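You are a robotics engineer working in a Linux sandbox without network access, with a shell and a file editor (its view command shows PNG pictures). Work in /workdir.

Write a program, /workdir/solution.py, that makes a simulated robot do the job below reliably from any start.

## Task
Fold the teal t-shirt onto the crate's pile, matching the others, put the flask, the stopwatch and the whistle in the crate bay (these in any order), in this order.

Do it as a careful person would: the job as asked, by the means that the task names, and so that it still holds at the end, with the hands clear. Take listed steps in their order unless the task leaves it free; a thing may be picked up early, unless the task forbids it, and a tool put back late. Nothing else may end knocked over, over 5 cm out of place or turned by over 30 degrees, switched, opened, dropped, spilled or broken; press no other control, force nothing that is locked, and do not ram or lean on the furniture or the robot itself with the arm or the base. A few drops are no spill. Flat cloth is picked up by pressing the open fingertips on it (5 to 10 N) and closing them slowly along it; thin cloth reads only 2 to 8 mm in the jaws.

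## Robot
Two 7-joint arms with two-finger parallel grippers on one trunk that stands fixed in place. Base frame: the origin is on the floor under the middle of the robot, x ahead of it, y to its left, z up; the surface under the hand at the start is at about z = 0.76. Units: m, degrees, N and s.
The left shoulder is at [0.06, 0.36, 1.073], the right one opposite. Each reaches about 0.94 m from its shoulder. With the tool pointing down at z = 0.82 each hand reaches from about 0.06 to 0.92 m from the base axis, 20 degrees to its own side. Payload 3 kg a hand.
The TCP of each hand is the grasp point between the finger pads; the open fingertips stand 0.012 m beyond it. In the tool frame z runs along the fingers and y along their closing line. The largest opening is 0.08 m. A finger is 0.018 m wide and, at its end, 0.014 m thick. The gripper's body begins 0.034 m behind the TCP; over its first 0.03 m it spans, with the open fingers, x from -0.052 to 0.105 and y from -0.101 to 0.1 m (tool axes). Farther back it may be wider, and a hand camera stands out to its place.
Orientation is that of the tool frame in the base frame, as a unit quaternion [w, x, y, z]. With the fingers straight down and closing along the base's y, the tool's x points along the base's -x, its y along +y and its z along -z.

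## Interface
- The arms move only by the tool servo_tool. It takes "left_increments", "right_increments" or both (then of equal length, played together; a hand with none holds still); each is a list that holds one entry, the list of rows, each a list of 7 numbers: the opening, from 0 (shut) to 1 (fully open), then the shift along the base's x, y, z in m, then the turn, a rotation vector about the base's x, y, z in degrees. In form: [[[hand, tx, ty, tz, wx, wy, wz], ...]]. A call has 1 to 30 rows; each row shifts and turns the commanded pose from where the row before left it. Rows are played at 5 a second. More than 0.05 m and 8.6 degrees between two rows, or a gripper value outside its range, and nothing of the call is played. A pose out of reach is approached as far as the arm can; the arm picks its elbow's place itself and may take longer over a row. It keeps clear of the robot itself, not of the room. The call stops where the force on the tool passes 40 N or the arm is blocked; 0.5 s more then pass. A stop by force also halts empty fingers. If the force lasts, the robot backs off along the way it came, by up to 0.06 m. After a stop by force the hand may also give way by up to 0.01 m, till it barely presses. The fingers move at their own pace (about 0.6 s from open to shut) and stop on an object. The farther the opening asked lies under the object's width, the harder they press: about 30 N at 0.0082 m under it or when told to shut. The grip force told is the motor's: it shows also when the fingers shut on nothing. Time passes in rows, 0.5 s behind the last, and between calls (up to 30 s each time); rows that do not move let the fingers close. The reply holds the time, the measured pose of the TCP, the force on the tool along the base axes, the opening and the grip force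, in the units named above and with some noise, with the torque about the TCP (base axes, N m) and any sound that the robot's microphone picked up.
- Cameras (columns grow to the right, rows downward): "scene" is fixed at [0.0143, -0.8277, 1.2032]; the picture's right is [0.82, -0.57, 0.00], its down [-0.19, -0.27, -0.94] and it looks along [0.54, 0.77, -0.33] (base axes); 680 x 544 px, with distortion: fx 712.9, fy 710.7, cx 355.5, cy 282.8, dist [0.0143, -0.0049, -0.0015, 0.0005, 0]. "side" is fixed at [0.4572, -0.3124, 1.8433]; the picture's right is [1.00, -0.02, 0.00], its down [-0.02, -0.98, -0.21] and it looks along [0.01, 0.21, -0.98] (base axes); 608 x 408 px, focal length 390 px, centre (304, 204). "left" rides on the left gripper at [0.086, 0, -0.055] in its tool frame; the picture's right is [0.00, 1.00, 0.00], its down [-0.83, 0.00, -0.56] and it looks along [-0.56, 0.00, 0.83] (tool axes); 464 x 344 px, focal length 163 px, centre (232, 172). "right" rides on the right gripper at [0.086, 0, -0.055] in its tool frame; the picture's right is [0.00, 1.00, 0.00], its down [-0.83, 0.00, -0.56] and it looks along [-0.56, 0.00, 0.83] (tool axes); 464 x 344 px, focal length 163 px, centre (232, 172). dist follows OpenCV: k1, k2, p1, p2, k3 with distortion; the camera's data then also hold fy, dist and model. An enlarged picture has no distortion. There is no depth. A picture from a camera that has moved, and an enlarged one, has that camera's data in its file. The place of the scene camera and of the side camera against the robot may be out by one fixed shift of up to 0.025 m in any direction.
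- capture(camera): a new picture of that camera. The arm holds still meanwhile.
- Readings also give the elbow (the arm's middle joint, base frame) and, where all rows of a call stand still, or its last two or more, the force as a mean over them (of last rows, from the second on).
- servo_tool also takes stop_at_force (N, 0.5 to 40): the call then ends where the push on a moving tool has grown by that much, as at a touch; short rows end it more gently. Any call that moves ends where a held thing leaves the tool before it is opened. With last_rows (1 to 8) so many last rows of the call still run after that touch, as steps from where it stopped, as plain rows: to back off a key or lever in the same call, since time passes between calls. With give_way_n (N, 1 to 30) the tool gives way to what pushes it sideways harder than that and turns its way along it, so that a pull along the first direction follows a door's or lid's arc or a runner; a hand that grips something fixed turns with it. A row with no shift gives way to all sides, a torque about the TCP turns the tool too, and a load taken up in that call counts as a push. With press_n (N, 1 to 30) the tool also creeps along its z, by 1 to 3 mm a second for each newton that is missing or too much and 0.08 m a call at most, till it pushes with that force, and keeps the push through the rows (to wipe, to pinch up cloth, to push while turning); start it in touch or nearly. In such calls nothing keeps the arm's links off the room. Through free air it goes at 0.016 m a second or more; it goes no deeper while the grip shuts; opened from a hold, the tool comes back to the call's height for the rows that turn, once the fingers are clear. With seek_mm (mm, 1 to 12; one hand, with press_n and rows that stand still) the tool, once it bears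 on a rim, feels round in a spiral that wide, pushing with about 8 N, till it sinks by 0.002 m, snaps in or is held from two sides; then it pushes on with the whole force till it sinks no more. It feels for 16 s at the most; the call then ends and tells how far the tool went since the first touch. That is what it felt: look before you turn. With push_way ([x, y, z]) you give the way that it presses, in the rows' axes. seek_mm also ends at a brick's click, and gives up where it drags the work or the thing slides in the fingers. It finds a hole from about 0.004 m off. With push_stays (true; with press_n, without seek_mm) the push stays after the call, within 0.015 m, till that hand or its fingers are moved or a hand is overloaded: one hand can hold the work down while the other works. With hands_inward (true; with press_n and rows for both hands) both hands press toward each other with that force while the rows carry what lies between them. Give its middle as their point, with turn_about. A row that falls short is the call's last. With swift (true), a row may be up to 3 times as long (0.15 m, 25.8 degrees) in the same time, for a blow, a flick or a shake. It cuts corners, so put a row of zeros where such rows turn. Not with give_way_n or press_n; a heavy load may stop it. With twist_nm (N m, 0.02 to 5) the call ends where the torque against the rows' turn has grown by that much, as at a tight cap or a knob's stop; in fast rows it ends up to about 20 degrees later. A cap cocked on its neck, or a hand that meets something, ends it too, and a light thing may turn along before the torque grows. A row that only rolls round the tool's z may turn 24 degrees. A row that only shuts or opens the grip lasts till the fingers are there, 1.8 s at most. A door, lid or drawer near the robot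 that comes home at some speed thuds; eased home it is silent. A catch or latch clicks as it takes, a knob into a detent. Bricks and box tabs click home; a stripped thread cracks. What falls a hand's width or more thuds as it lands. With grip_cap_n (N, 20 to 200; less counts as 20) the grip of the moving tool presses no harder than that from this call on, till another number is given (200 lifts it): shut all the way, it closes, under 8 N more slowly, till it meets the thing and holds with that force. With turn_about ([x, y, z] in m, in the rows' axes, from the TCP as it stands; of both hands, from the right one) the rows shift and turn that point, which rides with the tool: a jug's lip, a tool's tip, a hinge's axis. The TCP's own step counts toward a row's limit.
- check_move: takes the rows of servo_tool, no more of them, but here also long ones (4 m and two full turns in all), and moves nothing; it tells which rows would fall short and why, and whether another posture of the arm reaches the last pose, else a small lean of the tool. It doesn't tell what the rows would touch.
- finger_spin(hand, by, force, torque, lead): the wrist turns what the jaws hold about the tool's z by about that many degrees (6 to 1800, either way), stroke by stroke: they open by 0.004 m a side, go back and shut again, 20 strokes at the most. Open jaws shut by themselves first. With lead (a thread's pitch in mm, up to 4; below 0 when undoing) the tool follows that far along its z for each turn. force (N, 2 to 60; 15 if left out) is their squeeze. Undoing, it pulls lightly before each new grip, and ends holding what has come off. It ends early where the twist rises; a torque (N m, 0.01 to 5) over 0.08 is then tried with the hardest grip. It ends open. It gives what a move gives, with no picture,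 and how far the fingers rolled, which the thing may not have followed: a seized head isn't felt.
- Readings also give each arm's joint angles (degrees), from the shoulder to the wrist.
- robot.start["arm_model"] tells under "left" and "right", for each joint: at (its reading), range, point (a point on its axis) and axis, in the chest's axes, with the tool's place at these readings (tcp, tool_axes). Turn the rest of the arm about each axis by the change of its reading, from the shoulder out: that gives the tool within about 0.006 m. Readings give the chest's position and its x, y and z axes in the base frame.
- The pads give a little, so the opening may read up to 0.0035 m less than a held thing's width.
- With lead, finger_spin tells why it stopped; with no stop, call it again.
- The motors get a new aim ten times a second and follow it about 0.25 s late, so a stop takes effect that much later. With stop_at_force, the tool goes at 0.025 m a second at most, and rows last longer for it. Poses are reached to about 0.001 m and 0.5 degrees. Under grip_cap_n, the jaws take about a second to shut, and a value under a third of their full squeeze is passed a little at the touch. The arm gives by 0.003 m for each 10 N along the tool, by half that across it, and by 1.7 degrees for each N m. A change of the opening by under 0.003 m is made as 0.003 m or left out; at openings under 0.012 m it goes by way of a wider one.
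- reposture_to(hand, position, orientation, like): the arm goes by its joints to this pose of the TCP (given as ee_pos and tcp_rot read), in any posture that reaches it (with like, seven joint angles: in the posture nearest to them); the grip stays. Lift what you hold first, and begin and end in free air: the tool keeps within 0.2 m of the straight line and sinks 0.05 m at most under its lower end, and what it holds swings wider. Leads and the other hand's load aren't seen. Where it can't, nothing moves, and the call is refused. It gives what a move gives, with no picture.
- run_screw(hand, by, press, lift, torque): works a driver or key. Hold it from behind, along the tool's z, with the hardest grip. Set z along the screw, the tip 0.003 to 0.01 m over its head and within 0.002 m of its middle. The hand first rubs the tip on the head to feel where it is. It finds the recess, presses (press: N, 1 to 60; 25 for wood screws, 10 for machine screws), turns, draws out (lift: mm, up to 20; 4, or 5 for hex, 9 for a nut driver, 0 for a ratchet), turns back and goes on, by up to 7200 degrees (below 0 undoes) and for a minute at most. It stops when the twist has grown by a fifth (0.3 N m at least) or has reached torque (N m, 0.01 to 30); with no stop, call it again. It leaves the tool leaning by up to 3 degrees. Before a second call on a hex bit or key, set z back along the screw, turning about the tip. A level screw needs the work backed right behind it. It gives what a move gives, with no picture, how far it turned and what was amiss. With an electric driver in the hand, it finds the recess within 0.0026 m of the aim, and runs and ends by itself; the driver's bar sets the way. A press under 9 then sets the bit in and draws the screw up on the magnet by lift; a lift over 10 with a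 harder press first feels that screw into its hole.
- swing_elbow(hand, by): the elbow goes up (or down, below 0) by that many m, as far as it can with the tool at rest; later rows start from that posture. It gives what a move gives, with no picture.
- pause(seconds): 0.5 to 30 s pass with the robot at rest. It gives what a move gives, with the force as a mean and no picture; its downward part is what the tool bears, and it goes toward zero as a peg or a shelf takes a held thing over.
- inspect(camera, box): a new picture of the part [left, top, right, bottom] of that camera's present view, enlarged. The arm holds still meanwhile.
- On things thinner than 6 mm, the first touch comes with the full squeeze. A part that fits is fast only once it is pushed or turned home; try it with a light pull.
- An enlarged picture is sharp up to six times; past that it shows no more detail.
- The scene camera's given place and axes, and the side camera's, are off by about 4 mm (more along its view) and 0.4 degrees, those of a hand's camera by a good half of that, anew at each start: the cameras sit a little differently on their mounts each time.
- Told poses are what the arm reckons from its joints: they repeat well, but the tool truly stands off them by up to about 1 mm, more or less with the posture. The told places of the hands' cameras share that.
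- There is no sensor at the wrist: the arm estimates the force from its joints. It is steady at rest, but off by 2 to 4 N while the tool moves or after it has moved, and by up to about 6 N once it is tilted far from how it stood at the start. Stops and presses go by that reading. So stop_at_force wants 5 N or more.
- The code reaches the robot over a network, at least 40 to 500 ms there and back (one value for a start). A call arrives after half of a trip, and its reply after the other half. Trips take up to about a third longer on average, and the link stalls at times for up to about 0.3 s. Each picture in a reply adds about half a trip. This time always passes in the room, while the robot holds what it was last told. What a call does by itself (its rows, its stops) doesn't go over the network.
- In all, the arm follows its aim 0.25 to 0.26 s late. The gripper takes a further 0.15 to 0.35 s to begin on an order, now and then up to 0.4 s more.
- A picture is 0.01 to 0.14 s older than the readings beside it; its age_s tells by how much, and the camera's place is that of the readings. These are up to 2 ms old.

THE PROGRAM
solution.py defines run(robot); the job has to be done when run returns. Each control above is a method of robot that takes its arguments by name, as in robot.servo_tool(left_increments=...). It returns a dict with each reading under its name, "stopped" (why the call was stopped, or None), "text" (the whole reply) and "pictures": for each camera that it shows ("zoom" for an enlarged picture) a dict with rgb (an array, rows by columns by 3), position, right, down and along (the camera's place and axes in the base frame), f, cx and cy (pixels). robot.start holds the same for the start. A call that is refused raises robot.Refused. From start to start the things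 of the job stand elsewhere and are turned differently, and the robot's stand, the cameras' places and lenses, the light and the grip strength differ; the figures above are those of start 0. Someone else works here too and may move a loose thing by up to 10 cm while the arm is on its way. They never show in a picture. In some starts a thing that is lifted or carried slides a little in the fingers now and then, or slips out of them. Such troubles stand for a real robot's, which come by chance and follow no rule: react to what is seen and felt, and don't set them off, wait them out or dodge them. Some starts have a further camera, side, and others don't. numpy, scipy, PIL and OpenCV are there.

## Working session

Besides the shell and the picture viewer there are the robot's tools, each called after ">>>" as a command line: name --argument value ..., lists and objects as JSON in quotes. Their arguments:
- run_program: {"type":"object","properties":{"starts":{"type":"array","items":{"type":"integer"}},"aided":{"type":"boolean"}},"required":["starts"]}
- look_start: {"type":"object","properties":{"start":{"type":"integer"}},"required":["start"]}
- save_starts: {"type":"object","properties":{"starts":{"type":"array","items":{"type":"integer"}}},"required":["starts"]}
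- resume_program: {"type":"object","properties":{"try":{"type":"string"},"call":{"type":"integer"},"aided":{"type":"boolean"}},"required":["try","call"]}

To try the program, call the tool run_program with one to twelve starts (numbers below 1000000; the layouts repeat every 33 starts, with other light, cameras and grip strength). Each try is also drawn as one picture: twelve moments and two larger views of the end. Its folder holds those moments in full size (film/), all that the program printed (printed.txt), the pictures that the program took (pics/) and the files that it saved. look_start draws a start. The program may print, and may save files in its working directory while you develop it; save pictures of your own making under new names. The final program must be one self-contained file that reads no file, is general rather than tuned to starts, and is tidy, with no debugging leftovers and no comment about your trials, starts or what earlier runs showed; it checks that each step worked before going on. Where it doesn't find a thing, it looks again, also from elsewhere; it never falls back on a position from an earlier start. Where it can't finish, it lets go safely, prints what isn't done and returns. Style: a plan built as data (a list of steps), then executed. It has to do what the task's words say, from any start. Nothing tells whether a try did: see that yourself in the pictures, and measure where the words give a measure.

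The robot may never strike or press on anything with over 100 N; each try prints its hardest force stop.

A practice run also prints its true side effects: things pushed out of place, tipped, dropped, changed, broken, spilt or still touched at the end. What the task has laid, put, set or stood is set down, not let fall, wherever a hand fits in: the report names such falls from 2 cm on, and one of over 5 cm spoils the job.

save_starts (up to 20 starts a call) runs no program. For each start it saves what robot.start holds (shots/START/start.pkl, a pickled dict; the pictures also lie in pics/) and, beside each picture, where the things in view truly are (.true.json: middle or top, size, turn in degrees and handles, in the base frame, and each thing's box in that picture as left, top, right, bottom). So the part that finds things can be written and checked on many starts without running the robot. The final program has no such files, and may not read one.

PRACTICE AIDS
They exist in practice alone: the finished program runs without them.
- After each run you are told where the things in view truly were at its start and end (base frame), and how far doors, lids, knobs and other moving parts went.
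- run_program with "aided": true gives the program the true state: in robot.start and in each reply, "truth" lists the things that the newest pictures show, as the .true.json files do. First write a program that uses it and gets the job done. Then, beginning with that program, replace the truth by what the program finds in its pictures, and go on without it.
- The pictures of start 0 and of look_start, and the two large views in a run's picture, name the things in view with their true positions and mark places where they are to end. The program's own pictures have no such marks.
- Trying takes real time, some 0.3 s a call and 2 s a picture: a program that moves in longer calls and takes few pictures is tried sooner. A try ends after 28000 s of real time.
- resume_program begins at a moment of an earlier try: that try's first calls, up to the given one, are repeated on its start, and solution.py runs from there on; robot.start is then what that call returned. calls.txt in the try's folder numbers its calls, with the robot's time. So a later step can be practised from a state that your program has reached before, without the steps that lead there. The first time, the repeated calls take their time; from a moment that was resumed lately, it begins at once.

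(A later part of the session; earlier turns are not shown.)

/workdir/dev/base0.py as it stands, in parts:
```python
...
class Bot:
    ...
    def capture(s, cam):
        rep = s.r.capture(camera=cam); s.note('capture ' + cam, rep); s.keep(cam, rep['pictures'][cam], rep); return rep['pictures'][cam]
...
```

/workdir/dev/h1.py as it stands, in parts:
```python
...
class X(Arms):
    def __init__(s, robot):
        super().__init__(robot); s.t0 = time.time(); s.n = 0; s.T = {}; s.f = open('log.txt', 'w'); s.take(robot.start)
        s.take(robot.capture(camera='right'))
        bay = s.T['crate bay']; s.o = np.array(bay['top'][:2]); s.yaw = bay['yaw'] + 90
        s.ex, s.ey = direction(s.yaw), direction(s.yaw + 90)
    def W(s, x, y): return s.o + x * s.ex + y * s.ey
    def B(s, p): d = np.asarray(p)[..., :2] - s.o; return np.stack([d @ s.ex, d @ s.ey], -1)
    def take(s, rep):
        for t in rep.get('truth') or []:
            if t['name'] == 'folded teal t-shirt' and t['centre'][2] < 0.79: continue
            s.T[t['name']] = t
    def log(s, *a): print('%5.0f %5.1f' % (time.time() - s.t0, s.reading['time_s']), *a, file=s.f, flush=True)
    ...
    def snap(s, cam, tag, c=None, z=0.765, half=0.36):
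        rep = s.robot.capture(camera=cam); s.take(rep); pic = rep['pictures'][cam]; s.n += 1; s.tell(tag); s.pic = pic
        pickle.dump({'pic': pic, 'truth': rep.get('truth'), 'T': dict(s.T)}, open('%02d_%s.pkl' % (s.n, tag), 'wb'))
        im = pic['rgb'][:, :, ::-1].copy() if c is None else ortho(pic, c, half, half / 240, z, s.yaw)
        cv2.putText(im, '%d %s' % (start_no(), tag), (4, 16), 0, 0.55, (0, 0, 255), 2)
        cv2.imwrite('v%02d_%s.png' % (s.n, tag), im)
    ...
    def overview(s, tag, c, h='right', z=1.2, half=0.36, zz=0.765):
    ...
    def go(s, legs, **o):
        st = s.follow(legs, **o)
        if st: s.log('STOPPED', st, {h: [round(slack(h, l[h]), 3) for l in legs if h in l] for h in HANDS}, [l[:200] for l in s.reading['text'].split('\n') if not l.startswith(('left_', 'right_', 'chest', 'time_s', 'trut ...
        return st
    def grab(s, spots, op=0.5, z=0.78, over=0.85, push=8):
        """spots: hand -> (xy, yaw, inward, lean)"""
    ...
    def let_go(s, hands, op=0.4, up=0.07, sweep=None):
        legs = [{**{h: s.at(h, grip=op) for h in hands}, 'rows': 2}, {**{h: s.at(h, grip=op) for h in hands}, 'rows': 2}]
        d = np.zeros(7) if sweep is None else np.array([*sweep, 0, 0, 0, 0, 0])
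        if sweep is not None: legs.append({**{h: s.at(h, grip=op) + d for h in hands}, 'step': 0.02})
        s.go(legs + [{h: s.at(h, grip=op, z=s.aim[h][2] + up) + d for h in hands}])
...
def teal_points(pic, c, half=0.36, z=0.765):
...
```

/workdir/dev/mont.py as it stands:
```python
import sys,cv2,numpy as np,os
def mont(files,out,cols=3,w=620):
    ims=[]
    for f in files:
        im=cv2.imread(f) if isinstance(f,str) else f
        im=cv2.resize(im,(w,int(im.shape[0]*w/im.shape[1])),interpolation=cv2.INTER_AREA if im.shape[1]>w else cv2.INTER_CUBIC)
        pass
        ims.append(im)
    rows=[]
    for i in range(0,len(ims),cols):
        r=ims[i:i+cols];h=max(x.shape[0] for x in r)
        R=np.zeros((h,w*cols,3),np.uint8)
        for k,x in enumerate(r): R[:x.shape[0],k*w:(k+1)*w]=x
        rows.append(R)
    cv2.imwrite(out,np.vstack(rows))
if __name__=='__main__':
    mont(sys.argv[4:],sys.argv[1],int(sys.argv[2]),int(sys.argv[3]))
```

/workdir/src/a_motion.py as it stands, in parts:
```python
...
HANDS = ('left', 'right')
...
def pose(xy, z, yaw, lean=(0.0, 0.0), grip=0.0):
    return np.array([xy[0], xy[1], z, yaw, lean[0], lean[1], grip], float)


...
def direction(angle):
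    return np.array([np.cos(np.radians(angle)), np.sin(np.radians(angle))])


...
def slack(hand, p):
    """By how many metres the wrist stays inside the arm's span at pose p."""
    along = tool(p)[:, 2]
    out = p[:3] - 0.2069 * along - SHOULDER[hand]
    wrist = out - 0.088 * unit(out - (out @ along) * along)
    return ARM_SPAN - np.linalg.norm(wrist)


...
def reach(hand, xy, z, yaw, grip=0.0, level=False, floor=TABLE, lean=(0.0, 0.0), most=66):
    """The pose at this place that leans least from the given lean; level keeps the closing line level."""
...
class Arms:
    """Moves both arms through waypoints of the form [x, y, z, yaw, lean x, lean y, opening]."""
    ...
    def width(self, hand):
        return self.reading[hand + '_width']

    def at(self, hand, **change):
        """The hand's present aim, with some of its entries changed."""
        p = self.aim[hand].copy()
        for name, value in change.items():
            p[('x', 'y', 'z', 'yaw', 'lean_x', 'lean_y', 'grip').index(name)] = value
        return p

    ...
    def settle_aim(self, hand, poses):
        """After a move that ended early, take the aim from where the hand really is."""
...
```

View /workdir/tmp/a.png

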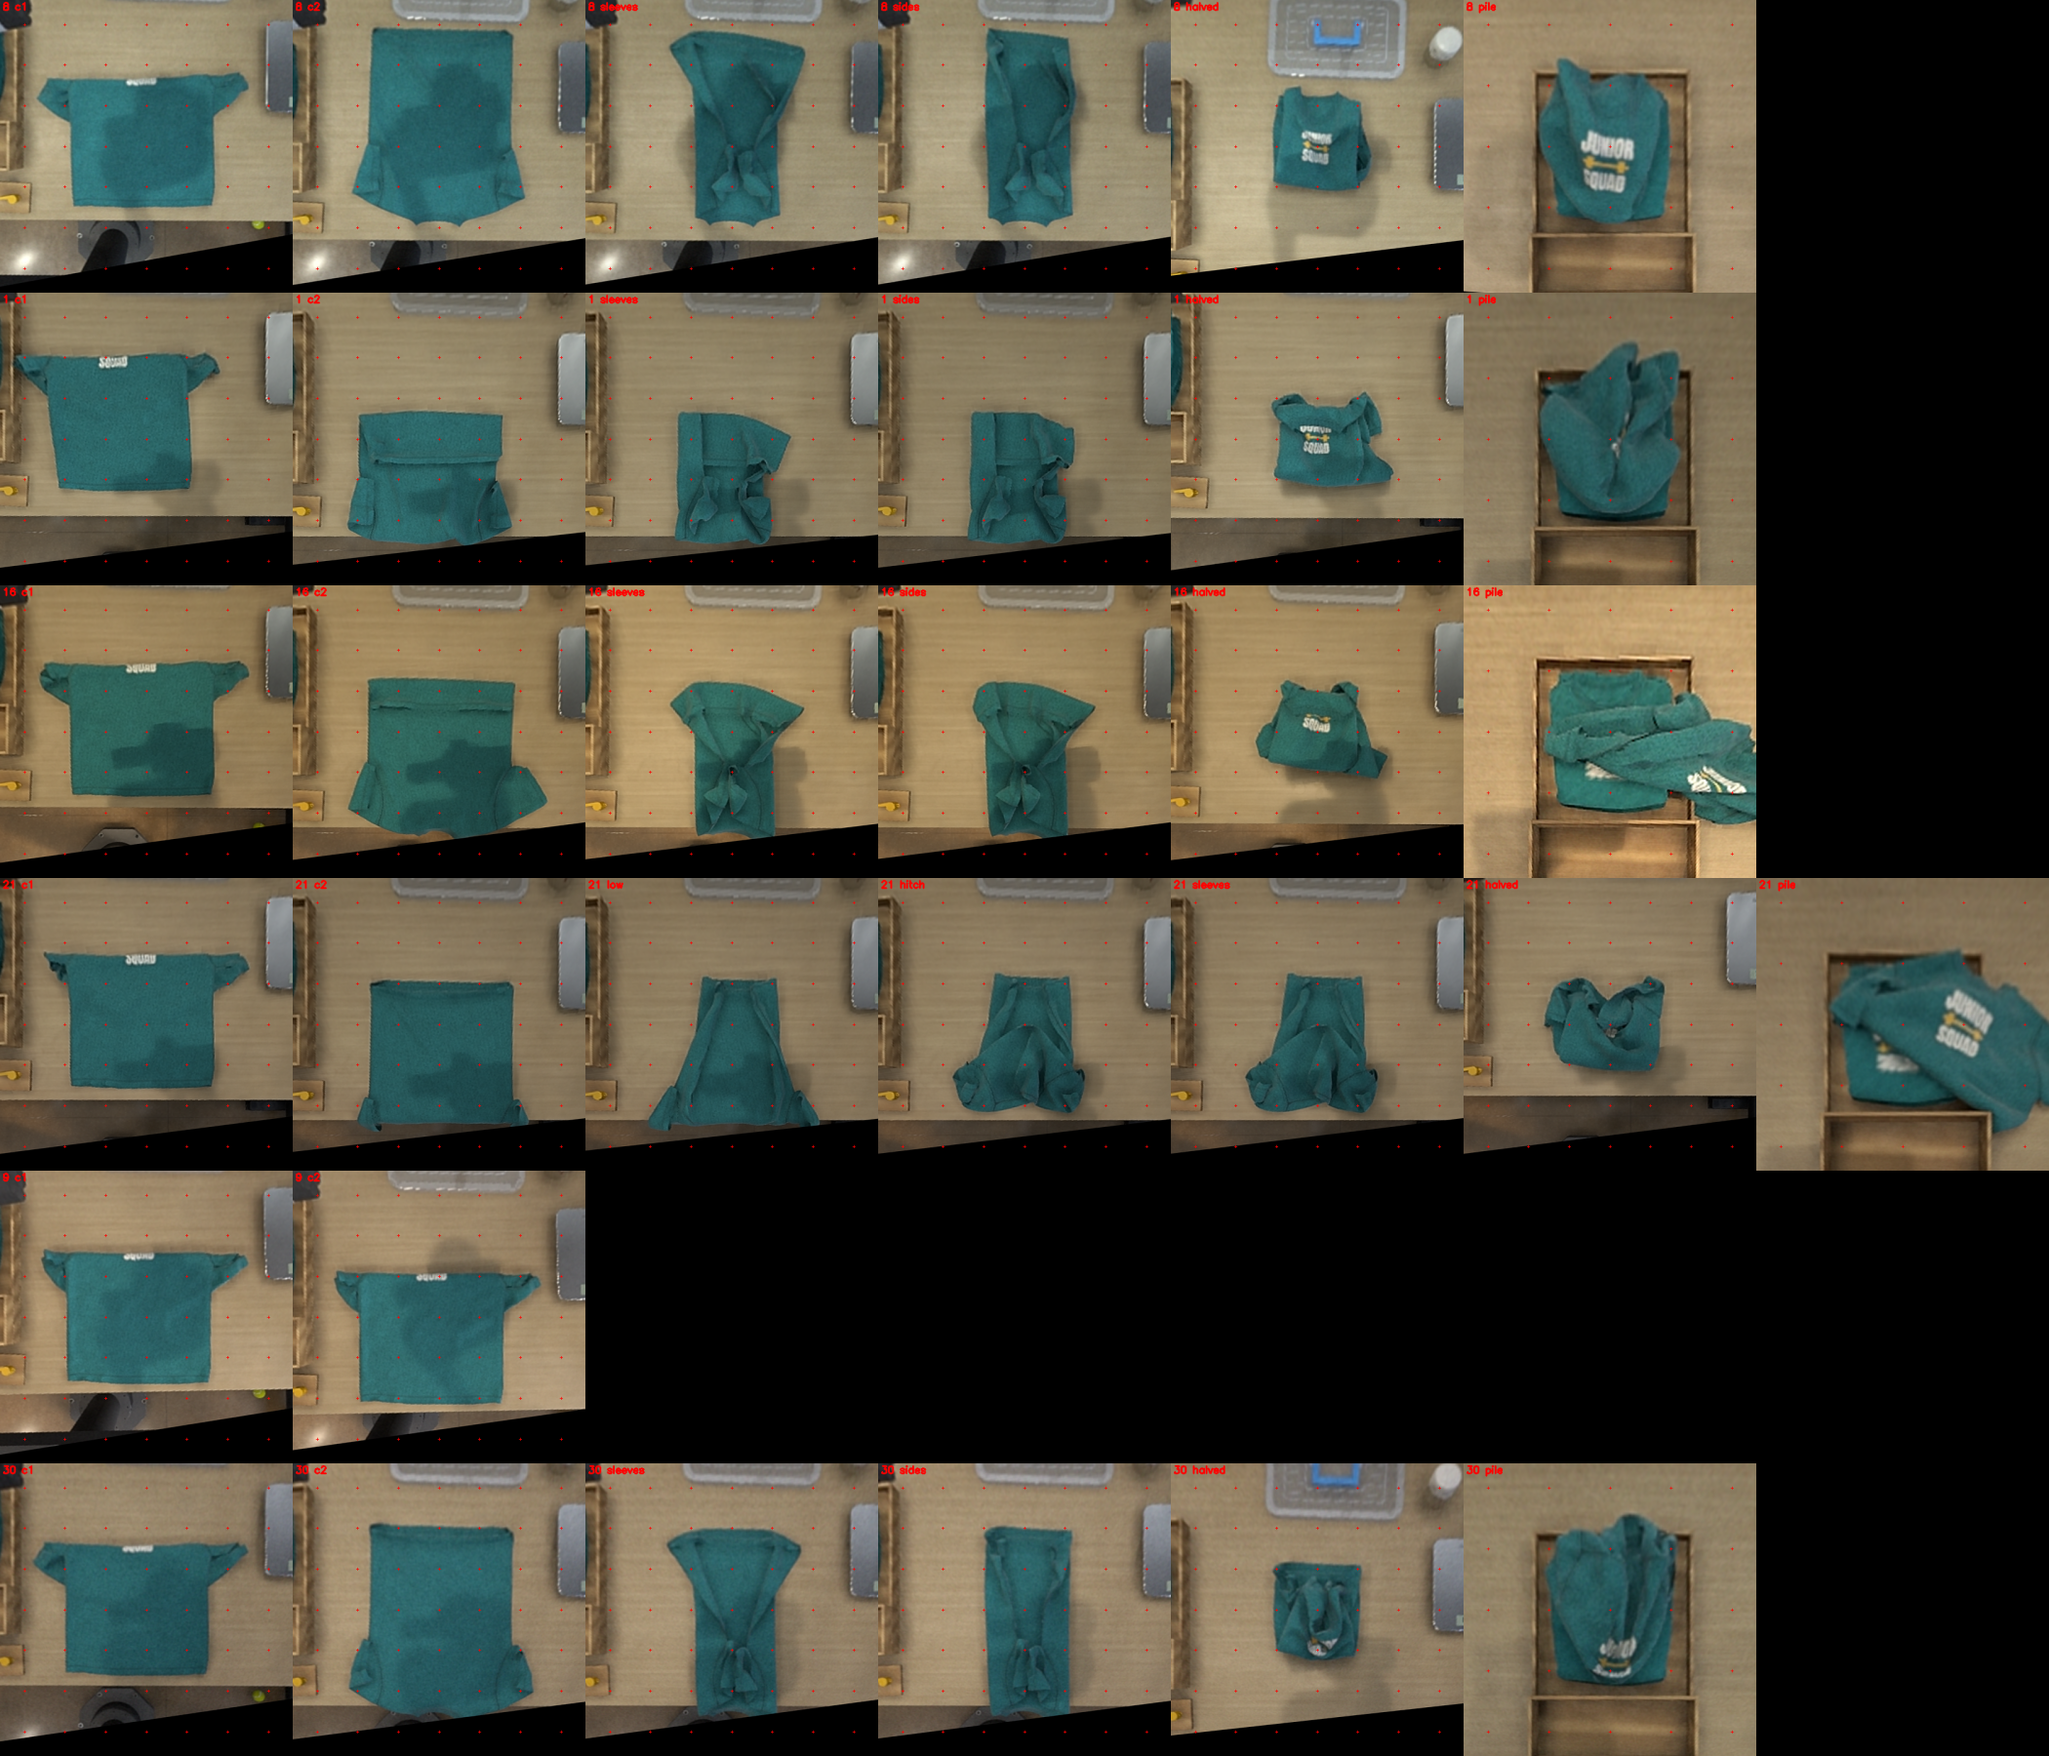

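View /workdir/start0/pics/000_side.png

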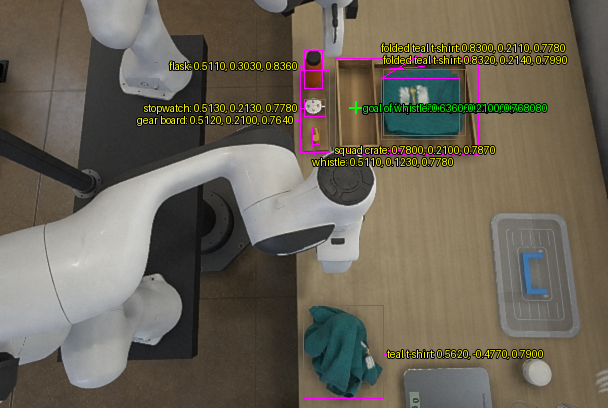

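```bash
cd /workdir && ls runs/006_start9 runs/007_start8 | head -70; which gcc cc g++ clang; python3 -c "import numba" ; python3 -c "import mujoco; print(mujoco.__version__)"; cut -c1-200 runs/006_start9/log.txt | tail -16; tail -25 runs/007_start8/calls.txt | cut -c1-150
```

```text
runs/006_start9:
01_c2.pkl
02_side1s.pkl
03_side1.pkl
04_side-1.pkl
05_halved.pkl
06_hang.pkl
07_pile.pkl
calls.txt
film
film.png
log.txt
pics
printed.txt
solution.py
v01_c2.png
v02_side1s.png
v03_side1.png
v04_side-1.png
v05_halved.png
v06_hang.png
v07_pile.png

runs/007_start8:
01_c1.pkl
02_c2.pkl
03_sleeves.pkl
04_sides.pkl
05_halved.pkl
06_hang.pkl
07_pile.pkl
calls.txt
film
film.png
log.txt
pics
printed.txt
solution.py
v01_c1.png
v02_c2.png
v03_sleeves.png
v04_sides.png
v05_halved.png
v06_hang.png
v07_pile.png
3.10.0
  995 133.9     8  l [ 0.736 -0.139  0.87 ] w0.0318 f[0.0, -0.7, -0.1] r [ 0.772 -0.3    0.847] w0.0320 f[-0.6, -1.0, 0.5]
  995 133.9 STOPPED short of the goal time_s: 133.9 | left_ee_pos: [0.7357, -0.1386, 0.8702] | left_tcp_rot: [0.102, 0.7, 0.699, -0.102] | left_force: [0.0, -0.7, -0.1] | left_ft_torque: [0.26, -0.06,
 1002 139.5     17  l [0.401 0.42  1.15 ] w0.0158 f[1.0, -1.1, 0.6] r [ 0.678 -0.223  1.2  ] w0.0800 f[-0.5, -0.8, 0.5]
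 1003 139.5 ## halved own [[0.327, -0.371], [0.317, -0.446], [0.218, -0.429], [0.188, -0.412]] neck [0.235, -0.376] top 0.821 open 0.25 corners [[0.088, -0.521], [0.329, -0.493], [0.332, -0.347], [0.0
 1007 142.6     10  r [ 0.4  -0.5   1.15] w0.0800 f[-1.0, -1.3, -0.5]
 1030 148.3     18  l [ 0.578 -0.225  0.785] w0.0488 f[0.7, 0.3, 1.5]
 1066 152.4     11  l [ 0.579 -0.226  0.777] w0.0060 f[0.5, -2.1, 9.9]
 1066 152.4 PINCH try 0 dur 4.1 {'left': (0.006, np.float64(0.7771), np.float64(0.0))} ["left joints allow a turn about the tool's z of: [180.0, -160.0]", 'hardest press of base, trunk or arm so far: 
 1091 154.7     24  l [ 0.671 -0.225  0.966] w0.0050 f[1.5, 0.7, -1.8]
 1091 154.7 STOPPED short of the goal time_s: 154.7 | left_ee_pos: [0.6707, -0.2248, 0.9665] | left_tcp_rot: [0.114, 0.698, 0.698, -0.116] | left_force: [1.5, 0.7, -1.8] | left_ft_torque: [-0.03, 0.1,
 1095 154.7 ## hang own [[0.275, -0.394], [0.274, -0.47], [0.204, -0.451], [0.21, -0.428]] neck [0.252, -0.448] top 0.978 open 0.11 corners [[0.192, -0.524], [0.276, -0.516], [0.274, -0.369], [0.164, 
 1148 161.4     28  l [0.739 0.214 0.983] w0.0048 f[0.7, 0.1, -0.7]
 1171 164.3     11  l [0.573 0.216 0.84 ] w0.0048 f[3.0, 0.4, -2.8]
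 1190 166.6     6  l [0.572 0.216 0.909] w0.0318 f[1.7, 0.7, 0.0]
 1195 169.7     12  l [0.678 0.215 1.201] w0.0800 f[-1.3, -0.8, -0.1] r [ 0.4  -0.5   1.15] w0.0800 f[0.1, -0.7, 0.2]
 1196 169.7 ## pile own [[0.311, -0.003], [0.297, -0.055], [0.2, 0.007], [0.175, 0.025]] neck [0.281, 0.009] top 0.885 open 0.22 corners [[0.281, -0.078], [0.284, 0.06], [0.084, 0.111], [0.075, -0.074
32 101.3 s servo_tool
33 102.9 s servo_tool
34 104.9 s servo_tool
35 107.0 s servo_tool
36 110.2 s servo_tool
37 111.6 s servo_tool
38 113.7 s servo_tool
39 116.2 s servo_tool
40 116.4 s capture
41 120.0 s servo_tool
42 122.2 s servo_tool
43 126.6 s servo_tool
44 131.6 s servo_tool
45 133.7 s servo_tool
46 137.8 s servo_tool
47 138.0 s capture
48 140.7 s servo_tool
49 145.0 s servo_tool
50 148.7 s servo_tool
51 154.3 s servo_tool
52 154.4 s capture
53 158.8 s servo_tool
54 160.8 s servo_tool
55 163.8 s servo_tool
56 163.9 s capturewhich: no gcc in (/usr/local/sbin:/usr/local/bin:/usr/sbin:/usr/bin:/sbin:/bin)
which: no cc in (/usr/local/sbin:/usr/local/bin:/usr/sbin:/usr/bin:/sbin:/bin)
which: no g++ in (/usr/local/sbin:/usr/local/bin:/usr/sbin:/usr/bin:/sbin:/bin)
which: no clang in (/usr/local/sbin:/usr/local/bin:/usr/sbin:/usr/bin:/sbin:/bin)
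Traceback (most recent call last):
  File "<string>", line 1, in <module>
    import numba
ModuleNotFoundError: No module named 'numba'
```

```bash
cd /workdir && python3 dev/mont.py tmp/a.png 4 480 $(ls runs/006_start9/v*.png | tail -4) $(ls runs/007_start8/v*.png | tail -4)
```

```text
(no output)
```

View /workdir/tmp/a.png

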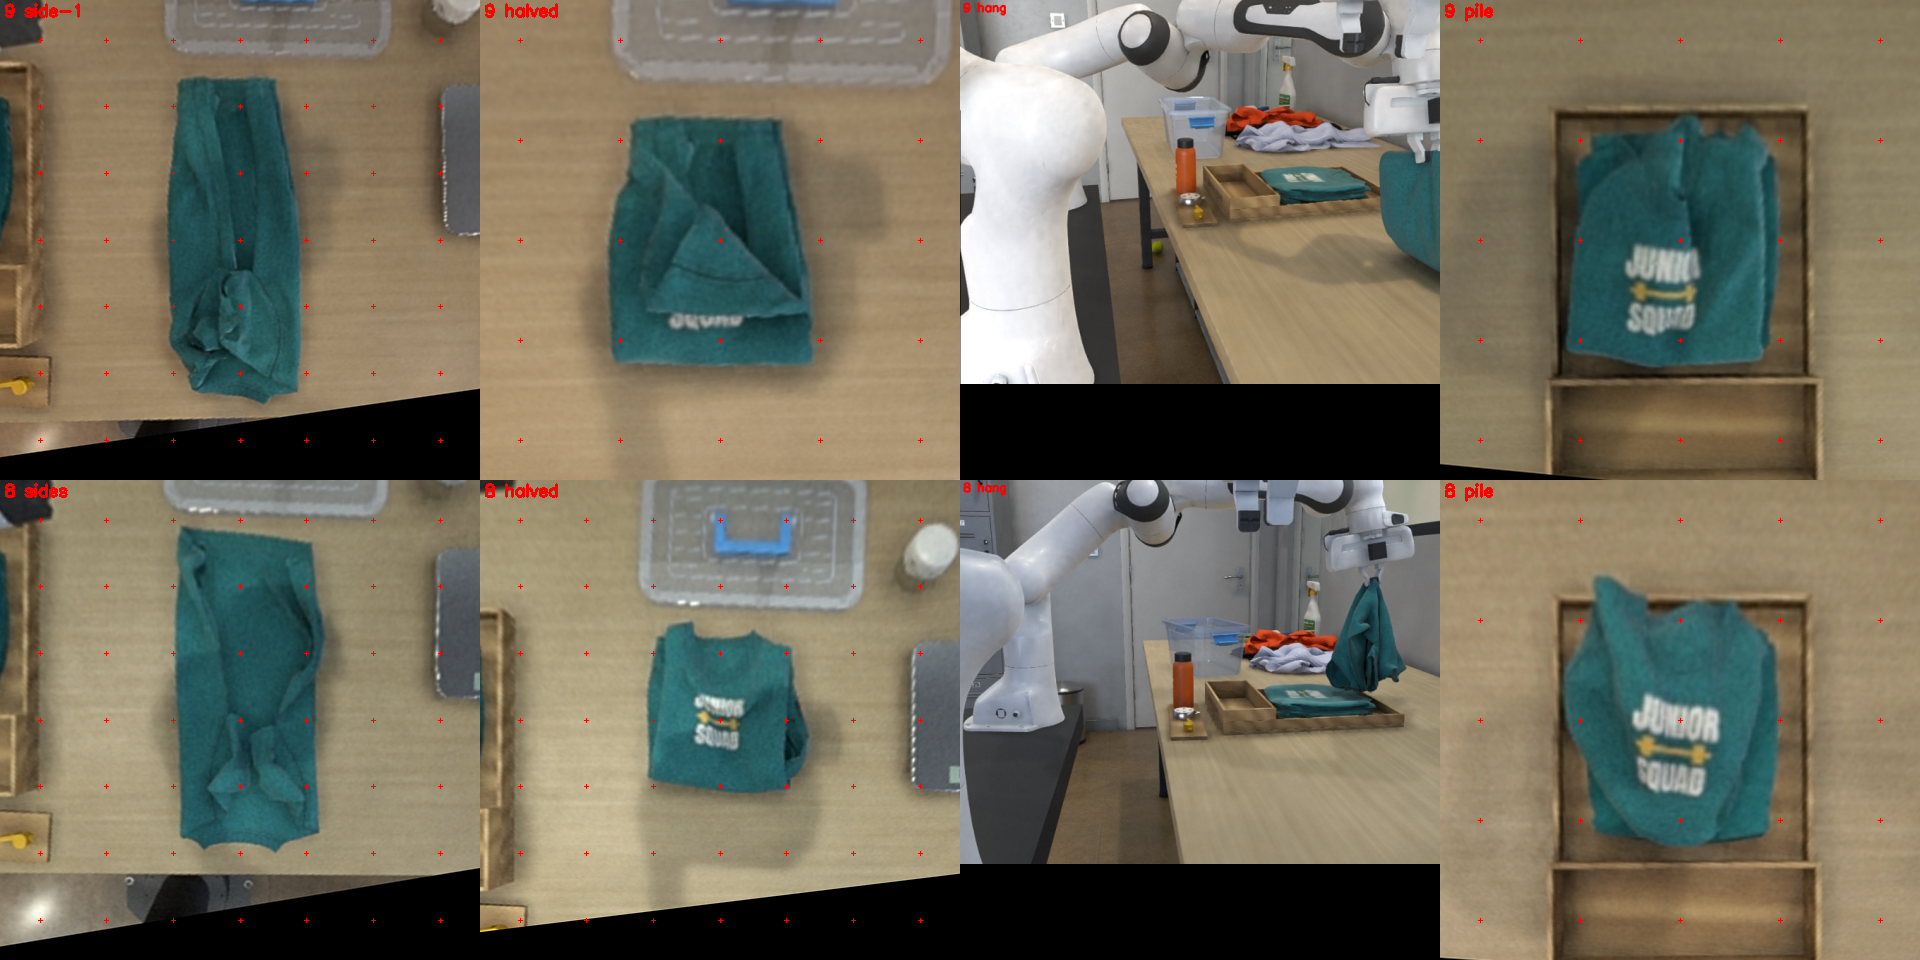

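```bash
cd /workdir && python3 -c "
import json,glob
for f in ['shots/0/pics/000_side.true.json']:
    d=json.load(open(f))
    for t in (d if isinstance(d,list) else d.get('things',d)): print(json.dumps(t)[:420])
" ; ls shots/0 shots/0/pics; cat runs/007_start8/printed.txt | head
```

```text
{"name": "teal t-shirt", "centre": [0.562, -0.477, 0.79], "corners": [[0.54, -0.58, 0.773], [0.67, -0.526, 0.766], [0.574, -0.377, 0.769], [0.481, -0.371, 0.775]], "top_z": 0.848, "own_corners": [[0.487, -0.447, 0.762], [0.548, -0.504, 0.765], [0.54, -0.56, 0.761], [0.518, -0.381, 0.761]], "lies_open": 0.18, "neck": [0.658, -0.513, 0.769], "box": [303, 305, 383, 398]}
{"name": "flask", "centre": [0.511, 0.303, 0.836], "size": [0.05, 0.05, 0.134], "yaw": -97.0, "tilt": 0, "foot_top_z": [0.769, 0.903], "box": [304, 50, 322, 88]}
{"name": "crate bay", "top": [0.636, 0.21, 0.768], "size": [0.268, 0.1], "yaw": -90.0}
{"name": "stopwatch", "centre": [0.513, 0.213, 0.778], "size": [0.052, 0.06, 0.018], "yaw": -89.0, "tilt": 0, "foot_top_z": [0.769, 0.787], "box": [304, 99, 325, 116]}
{"name": "whistle", "centre": [0.511, 0.123, 0.778], "size": [0.045, 0.021, 0.018], "yaw": -77.0, "tilt": 0, "foot_top_z": [0.769, 0.787], "box": [312, 127, 319, 144]}
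{"name": "gear board", "centre": [0.512, 0.21, 0.764], "size": [0.26, 0.075, 0.009], "yaw": -89.0, "tilt": 0, "foot_top_z": [0.76, 0.769], "box": [300, 70, 329, 152]}
{"name": "squad crate", "centre": [0.78, 0.21, 0.787], "size": [0.28, 0.4, 0.055], "yaw": -90.0, "tilt": 0, "foot_top_z": [0.76, 0.815], "box": [335, 58, 478, 154]}
{"name": "folded teal t-shirt", "centre": [0.832, 0.214, 0.799], "size": [0.215, 0.244, 0.021], "yaw": -89.0, "tilt": 0, "foot_top_z": [0.789, 0.809], "box": [383, 69, 465, 135]}
{"name": "folded teal t-shirt", "centre": [0.83, 0.211, 0.778], "size": [0.215, 0.244, 0.021], "yaw": -91.0, "tilt": 0, "foot_top_z": [0.768, 0.789], "box": [381, 78, 459, 139]}
{"name": "table box right latch", "centre": [0.588, 0.619, 0.879], "handles": [[0.588, 0.62, 0.871]], "moves": "turns", "axis": [1.0, 0.05, 0.0], "pivot": [0.587, 0.626, 0.898], "now": 148.0, "shut_open": [0.0, 150.0]}
shots/0:
pics
start.pkl

shots/0/pics:
000_left.json
000_left.png
000_left.true.json
000_right.json
000_right.png
000_right.true.json
000_scene.json
000_scene.png
000_scene.true.json
000_side.json
000_side.png
000_side.true.json
```

```bash
cd /workdir && cat > dev/r1.py <<'EOF'
def resumed(robot, pkl):
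    x = X.__new__(X); Arms.__init__(x, robot); x.t0 = time.time(); x.n = 0; x.f = open('log.txt', 'w')
    d = pickle.load(open(pkl, 'rb')); x.T = d['T']; x.pic = d['pic']
    bay = x.T['crate bay']; x.o = np.array(bay['top'][:2]); x.yaw = bay['yaw'] + 90; x.ex, x.ey = direction(x.yaw), direction(x.yaw + 90)
    for h in HANDS: x.settle_aim(h, [x.at(h, grip=min(1, x.width(h) / 0.08))])
    return x
def variant():
    q = open('/workdir/tmp/queue').read().split(); open('/workdir/tmp/queue', 'w').write(' '.join(q[1:])); return q[0]
def carry_two(x, Q, half=0.085):
    pile = x.B(np.array(x.T['folded teal t-shirt']['centre']))
    band = Q[Q[:, 0] < Q[:, 0].min() + 0.05]; mid = (np.percentile(band[:, 1], 1) + np.percentile(band[:, 1], 99)) / 2
    a = {h: x.W(Q[abs(Q[:, 1] - mid - s * half) < 0.01, 0].min() + 0.008, mid + s * half) for h, s in zip(HANDS, (1, -1))}
    x.go([{'left': pose(a['left'] + 0.06 * x.ey, 0.98, -90, grip=0.6), 'right': pose(a['right'] - 0.06 * x.ey, 0.98, 90, grip=0.6)}])
    x.grab({'left': (a['left'], -90, x.ex, -12 * x.ey), 'right': (a['right'], 90, x.ex, 12 * x.ey)}, 0.6, z=0.785, push=10)
    two = lambda bx, by, z, **k: {'left': reach('left', x.W(bx, by + half), z, -90, lean=-12 * x.ey, floor=0.82), 'right': reach('right', x.W(bx, by - half), z, 90, lean=12 * x.ey, floor=0.82), **k}
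    b0 = x.B(a['left'])[0]
    far = max(b for b in np.arange(-0.1, pile[0] + 0.12, 0.005) if min(slack(h, two(b, pile[1], 1.04)[h]) for h in HANDS) >= 0); x.log('far', far)
    x.go([two(b0 + 0.02, mid, 0.86, step=0.03), two(b0 + 0.06, mid, 1.0, step=0.03), two(b0 + 0.06, mid, 1.08), two(far - 0.12, pile[1], 1.08, step=0.04)])
    x.snap('scene', 'hang'); near = pile[0] - 0.114
    x.go([two(far - 0.01, pile[1], 1.06), two(far, pile[1], 1.015), two(far - 0.035, pile[1], 0.97), two(near + 0.05, pile[1], 0.885, step=0.025), two(near, pile[1], 0.84, step=0.02)])
    x.let_go(HANDS); x.overview('pile', x.W(*pile), 'left', half=0.24, zz=0.82)
def crate_test(x):
    p = x.W(0.0, -0.137); x.go([{'right': pose(p, 0.95, 0, grip=0.4)}, {'right': pose(p, 0.80, 0, grip=0.4), 'step': 0.03}])
    x.go([{'right': x.at('right', grip=0.0), 'rows': 4}])
    x.go([{'right': x.at('right', y=p[1] - 0.03), 'step': 0.005}], stop_at_force=18)
    x.take(x.robot.capture(camera='right')); x.log(x.T['squad crate'])
    x.go([{'right': x.at('right', y=p[1]), 'step': 0.005}], stop_at_force=18); x.let_go(['right'])
def run(robot):
    x = resumed(robot, '/workdir/runs/007_start8/05_halved.pkl'); v = variant(); x.log('variant', v)
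    try:
        Q = x.B(teal_points(x.pic, x.W(0.2, -0.45)))
        if v == 'two': carry_two(x, Q); crate_test(x)
    except Exception:
        import traceback; x.log(traceback.format_exc()); print('error')
EOF
cat src/a_motion.py dev/h1.py dev/r1.py > solution.py; echo two > tmp/queue
```

```text
(no output)
```

>>> resume_program --try "007_start8" --call 46 --aided true

```text
start 8: the program ran to its end; ended at 185 s after 15 calls; force stops 0; side effects: none; picture: runs/008_start8/film.png
truly, at the start (base frame, m): teal t-shirt middle [0.498, -0.35, 0.79], its own corners (two of the hem, then the upper outer ends) [[0.42, -0.329, 0.762], [0.487, -0.378, 0.765], [0.486, -0.435, 0.761], [0.443, -0.26, 0.761]], the middle of its top edge [0.597, -0.375, 0.769], 18% lying open; flask middle [0.417, 0.323, 0.836], turned -101.0 degrees; crate bay top [0.536, 0.26, 0.768], turned -90.0 degrees; stopwatch middle [0.414, 0.233, 0.778], turned -93.0 degrees; whistle middle [0.406, 0.143, 0.778], turned -81.0 degrees; squad crate middle [0.68, 0.26, 0.787], turned -90.0 degrees; folded teal t-shirt middle [0.732, 0.264, 0.799], turned -89.0 degrees; gear board middle [0.413, 0.23, 0.764], turned -93.0 degrees; folded teal t-shirt middle [0.73, 0.261, 0.778], turned -91.0 degrees; table box right latch middle [0.583, 0.658, 0.879], turned to 148.0 degrees (shut 0.0, open 150.0)
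truly, at the end (base frame, m): teal t-shirt middle [0.707, 0.265, 0.821], its own corners (two of the hem, then the upper outer ends) [[0.819, 0.317, 0.824], [0.781, 0.133, 0.777], [0.751, 0.192, 0.814], [0.709, 0.349, 0.818]], the middle of its top edge [0.825, 0.278, 0.819], 30% lying open; flask middle [0.417, 0.323, 0.836], turned -101.0 degrees; crate bay top [0.54, 0.261, 0.768], turned -91.0 degrees; stopwatch middle [0.414, 0.233, 0.778], turned -93.0 degrees; whistle middle [0.406, 0.143, 0.778], turned -81.0 degrees; gear board middle [0.413, 0.23, 0.764], turned -93.0 degrees; squad crate middle [0.684, 0.257, 0.787], turned -91.0 degrees; folded teal t-shirt middle [0.737, 0.261, 0.799], turned -91.0 degrees; folded teal t-shirt middle [0.734, 0.258, 0.778], turned -92.0 degrees
truly, parts that move: table box right latch turns from 0 (shut) to 150 (open) degrees: 148 at the start, 148 to 148 on the way, 148 at the end; kitchen scale tare button slides from 0 (shut) to 2 (open) mm: -0 at the start, -0 to -0 on the way, -0 at the end; dial turns from 0 (shut) to 355 (open) degrees: 0 at the start, 0 to 0 on the way, 0 at the end; table box carry handle turns from 0 (shut) to 92 (open) degrees: -0 at the start, -0 to -0 on the way, -0 at the end
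```

```bash
cd /workdir; d=$(ls -d runs/* | tail -1); echo $d; cut -c1-330 $d/log.txt; python3 dev/mont.py tmp/a.png 2 600 $d/v*.png
```

```text
runs/008_start8
    0 137.8 variant two
    5 141.1     12  l [ 0.64  -0.059  0.979] w0.0464 f[0.9, -0.3, 0.4] r [ 0.631 -0.349  0.98 ] w0.0481 f[0.2, -0.7, -0.1]
   18 143.0     6  l [ 0.64  -0.117  0.786] w0.0464 f[0.2, -0.2, 1.6] r [ 0.63  -0.287  0.784] w0.0481 f[0.6, -0.4, 1.3]
  173 151.7     11  l [ 0.642 -0.12   0.782] w0.0078 f[0.2, 0.6, 9.6] r [ 0.631 -0.285  0.779] w0.0084 f[1.8, 1.1, 10.6]
  173 151.7 PINCH try 0 dur 8.7 left w0.0078 z0.7818 lean[ -0. -12.] slack0.067 right w0.0084 z0.7787 lean[ 0. 12.] slack0.222
  173 151.7 far 0.28500000000000036
  271 156.8     22  l [0.7   0.349 1.074] w0.0070 f[0.1, -1.3, -1.3] r [0.699 0.179 1.076] w0.0078 f[-0.3, -0.3, 3.0]
  275 156.8 ## hang own [[0.179, 0.057], [0.231, -0.115], [0.175, -0.078], [0.175, 0.104]] neck [0.183, 0.023] top 1.087 open 0.09 corners [[0.167, -0.103], [0.234, -0.118], [0.237, 0.082], [0.159, 0.123]] {}
  350 161.6     19  l [0.618 0.35  0.84 ] w0.0070 f[1.3, 0.6, -0.3] r [0.618 0.179 0.839] w0.0072 f[0.4, -0.3, 3.9]
  425 168.2     6  l [0.618 0.348 0.909] w0.0319 f[0.1, 0.1, -0.5] r [0.618 0.178 0.909] w0.0322 f[-1.3, -0.6, 0.7]
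  433 172.4     16  l [0.692 0.268 1.199] w0.0800 f[0.5, -0.3, -0.7] r [ 0.4   -0.499  1.151] w0.0322 f[-0.4, 0.6, 0.8]
  435 172.4 ## pile own [[0.277, 0.062], [0.244, -0.122], [0.212, -0.065], [0.166, 0.092]] neck [0.284, 0.024] top 0.846 open 0.3 corners [[0.259, -0.126], [0.277, 0.113], [0.07, 0.121], [0.064, -0.092]] {}
  440 177.1     19  r [0.536 0.123 0.8  ] w0.0322 f[-0.2, 1.1, 1.5]
  448 178.7     4  r [0.536 0.123 0.799] w0.0061 f[-0.7, 0.8, 0.4]
  470 180.5     6  r [0.536 0.093 0.799] w0.0061 f[-1.2, 0.9, 1.1]
  472 180.5 {'name': 'squad crate', 'centre': [0.677, 0.234, 0.787], 'size': [0.28, 0.4, 0.055], 'yaw': -89.0, 'tilt': 0, 'foot_top_z': [0.76, 0.815]}
  495 182.6     6  r [0.536 0.122 0.799] w0.0061 f[0.4, -0.2, -1.7]
  508 184.6     6  r [0.536 0.124 0.871] w0.0319 f[-0.7, 0.5, 0.0]
```

View /workdir/tmp/a.png

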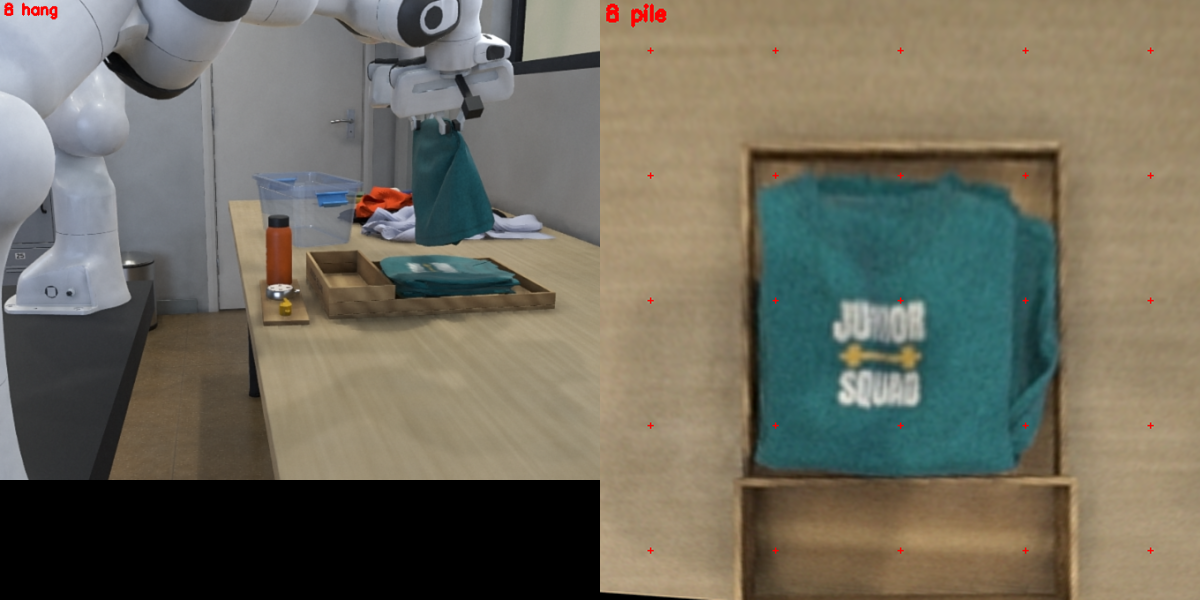

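```bash
cd /workdir && cat > dev/chain.py <<'EOF'
import numpy as np
N=10; L=0.235
def sim(rows, p0, models, T=None, trace=False):
    """rows (B,R,2), p0 (B,2); models: list of (tau1,tau2,drag). returns final chains (B,M,N+1,2), touch x"""
    B,R,_=rows.shape; M=len(models); dt=0.002; m=np.array(models); t1,t2,dr=[m[:,i][None,:,None] for i in range(3)]
    way=np.concatenate([p0[:,None],p0[:,None]+np.cumsum(rows,1)],1)
    P=np.zeros((B,M,N+1,2)); P[...]=p0[:,None,None]; P[...,1]-=np.arange(N+1)*L/N; V=np.zeros_like(P)
    f1=np.repeat(p0[:,None],M,1); f2=f1.copy(); touch=np.full((B,M),np.nan); tr=[]; low=np.full((B,M),9.)
    for k in range(int(((T or R*0.2+0.7))/dt)):
        s=min(k*dt/0.2,R-1e-6); i=int(s); c=way[:,i]+(s-i)*(way[:,i+1]-way[:,i])
        f1+=(c[:,None]-f1)*dt/t1; f2+=(f1-f2)*dt/t2
        V[...,1]-=9.81*dt; V*=1-dr[...,None]*dt; Q=P+V*dt; Q[:,:,0]=f2
        for it in range(4):
            for par in (0,1):
                a=Q[:,:,par:N:2]; b=Q[:,:,par+1:N+1:2]; d=b-a; n=np.linalg.norm(d,axis=-1,keepdims=True); e=d*(1-L/N/n)*0.5
                a+=e; b-=e
                if par==0: Q[:,:,1]-=e[:,:,0]; Q[:,:,0]=f2
        pen=np.maximum(0.818-Q[...,1],0); Q[...,1]+=pen; dx=Q[...,0]-P[...,0]; Q[...,0]-=np.sign(dx)*np.minimum(abs(dx),0.6*pen)
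        new=(pen.max(-1)>0)&np.isnan(touch); touch[new]=Q[...,-1,0][new]
        low=np.minimum(low,np.where(Q[...,0]<-0.07,Q[...,1],9).min(-1))
        V=(Q-P)/dt; P=Q
        if trace and k%50==0: tr.append(P.copy())
    return (P,touch,low,tr) if trace else (P,touch,low)
MODELS=[(0.16,0.03,0.5),(0.09,0.09,0.5),(0.06,0.03,0.5),(0.16,0.03,3.0),(0.06,0.04,3.0)]
if __name__=='__main__':
    import cv2
    def show(name,p0,rows):
        P,t,low,tr=sim(np.array([rows],float),np.array([p0],float),MODELS,trace=True)
        print(name,'touch',t.round(3),'tip',P[0,:,-1,0].round(3),'low',low.round(2))
        ims=[]
        for j in range(len(MODELS)):
            im=np.full((300,380,3),255,'u1')
            for k,C in enumerate(tr): cv2.polylines(im,[np.int32(np.c_[(C[0,j,:,0]+0.25)*550,(1.3-C[0,j,:,1])*550])],False,(0,int(255*k/len(tr)),255-int(255*k/len(tr))),1,cv2.LINE_AA)
            ims.append(im)
        return np.hstack(ims)
    out=[show('a',(-0.10,1.16),[(0.14,-0.04),(0.13,-0.07),(-0.02,-0.14),(-0.04,-0.05),(-0.03,-0.02)]),
         show('b',(-0.10,1.16),[(0.14,-0.05),(0.13,-0.07),(0.0,-0.149),(-0.02,-0.04),(-0.04,-0.01),(-0.03,0)]),
         show('c',(0.17,1.16),[(-0.1,0),(-0.1,0),(0.1,-0.03),(0.1,-0.09),(0.0,-0.149),(-0.02,-0.04),(-0.04,-0.01),(-0.03,0)]),
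         show('d',(-0.03,1.10),[(0.1,-0.0),(0.1,-0.06),(0.0,-0.149),(-0.02,-0.04),(-0.04,-0.01),(-0.03,0)])]
    cv2.imwrite('/workdir/tmp/a.png',np.vstack(out))
EOF
time python3 dev/chain.py
```

```text
a touch [[0.105 0.103 0.113 0.057 0.072]] tip [0.16  0.166 0.169 0.082 0.1  ] low [[0.91 0.91 0.92 0.91 0.92]]
b touch [[0.085 0.082 0.093 0.046 0.059]] tip [0.144 0.122 0.166 0.07  0.075] low [[0.9  0.9  0.91 0.9  0.91]]
c touch [[0.064 0.059 0.064 0.042 0.04 ]] tip [0.14  0.122 0.13  0.046 0.063] low [[0.94 0.93 0.93 9.   0.93]]
d touch [[0.087 0.087 0.096 0.062 0.072]] tip [0.118 0.12  0.122 0.076 0.074] low [[9. 9. 9. 9. 9.]]
real	0m0.752s
user	0m0.709s
sys	0m0.053s
```

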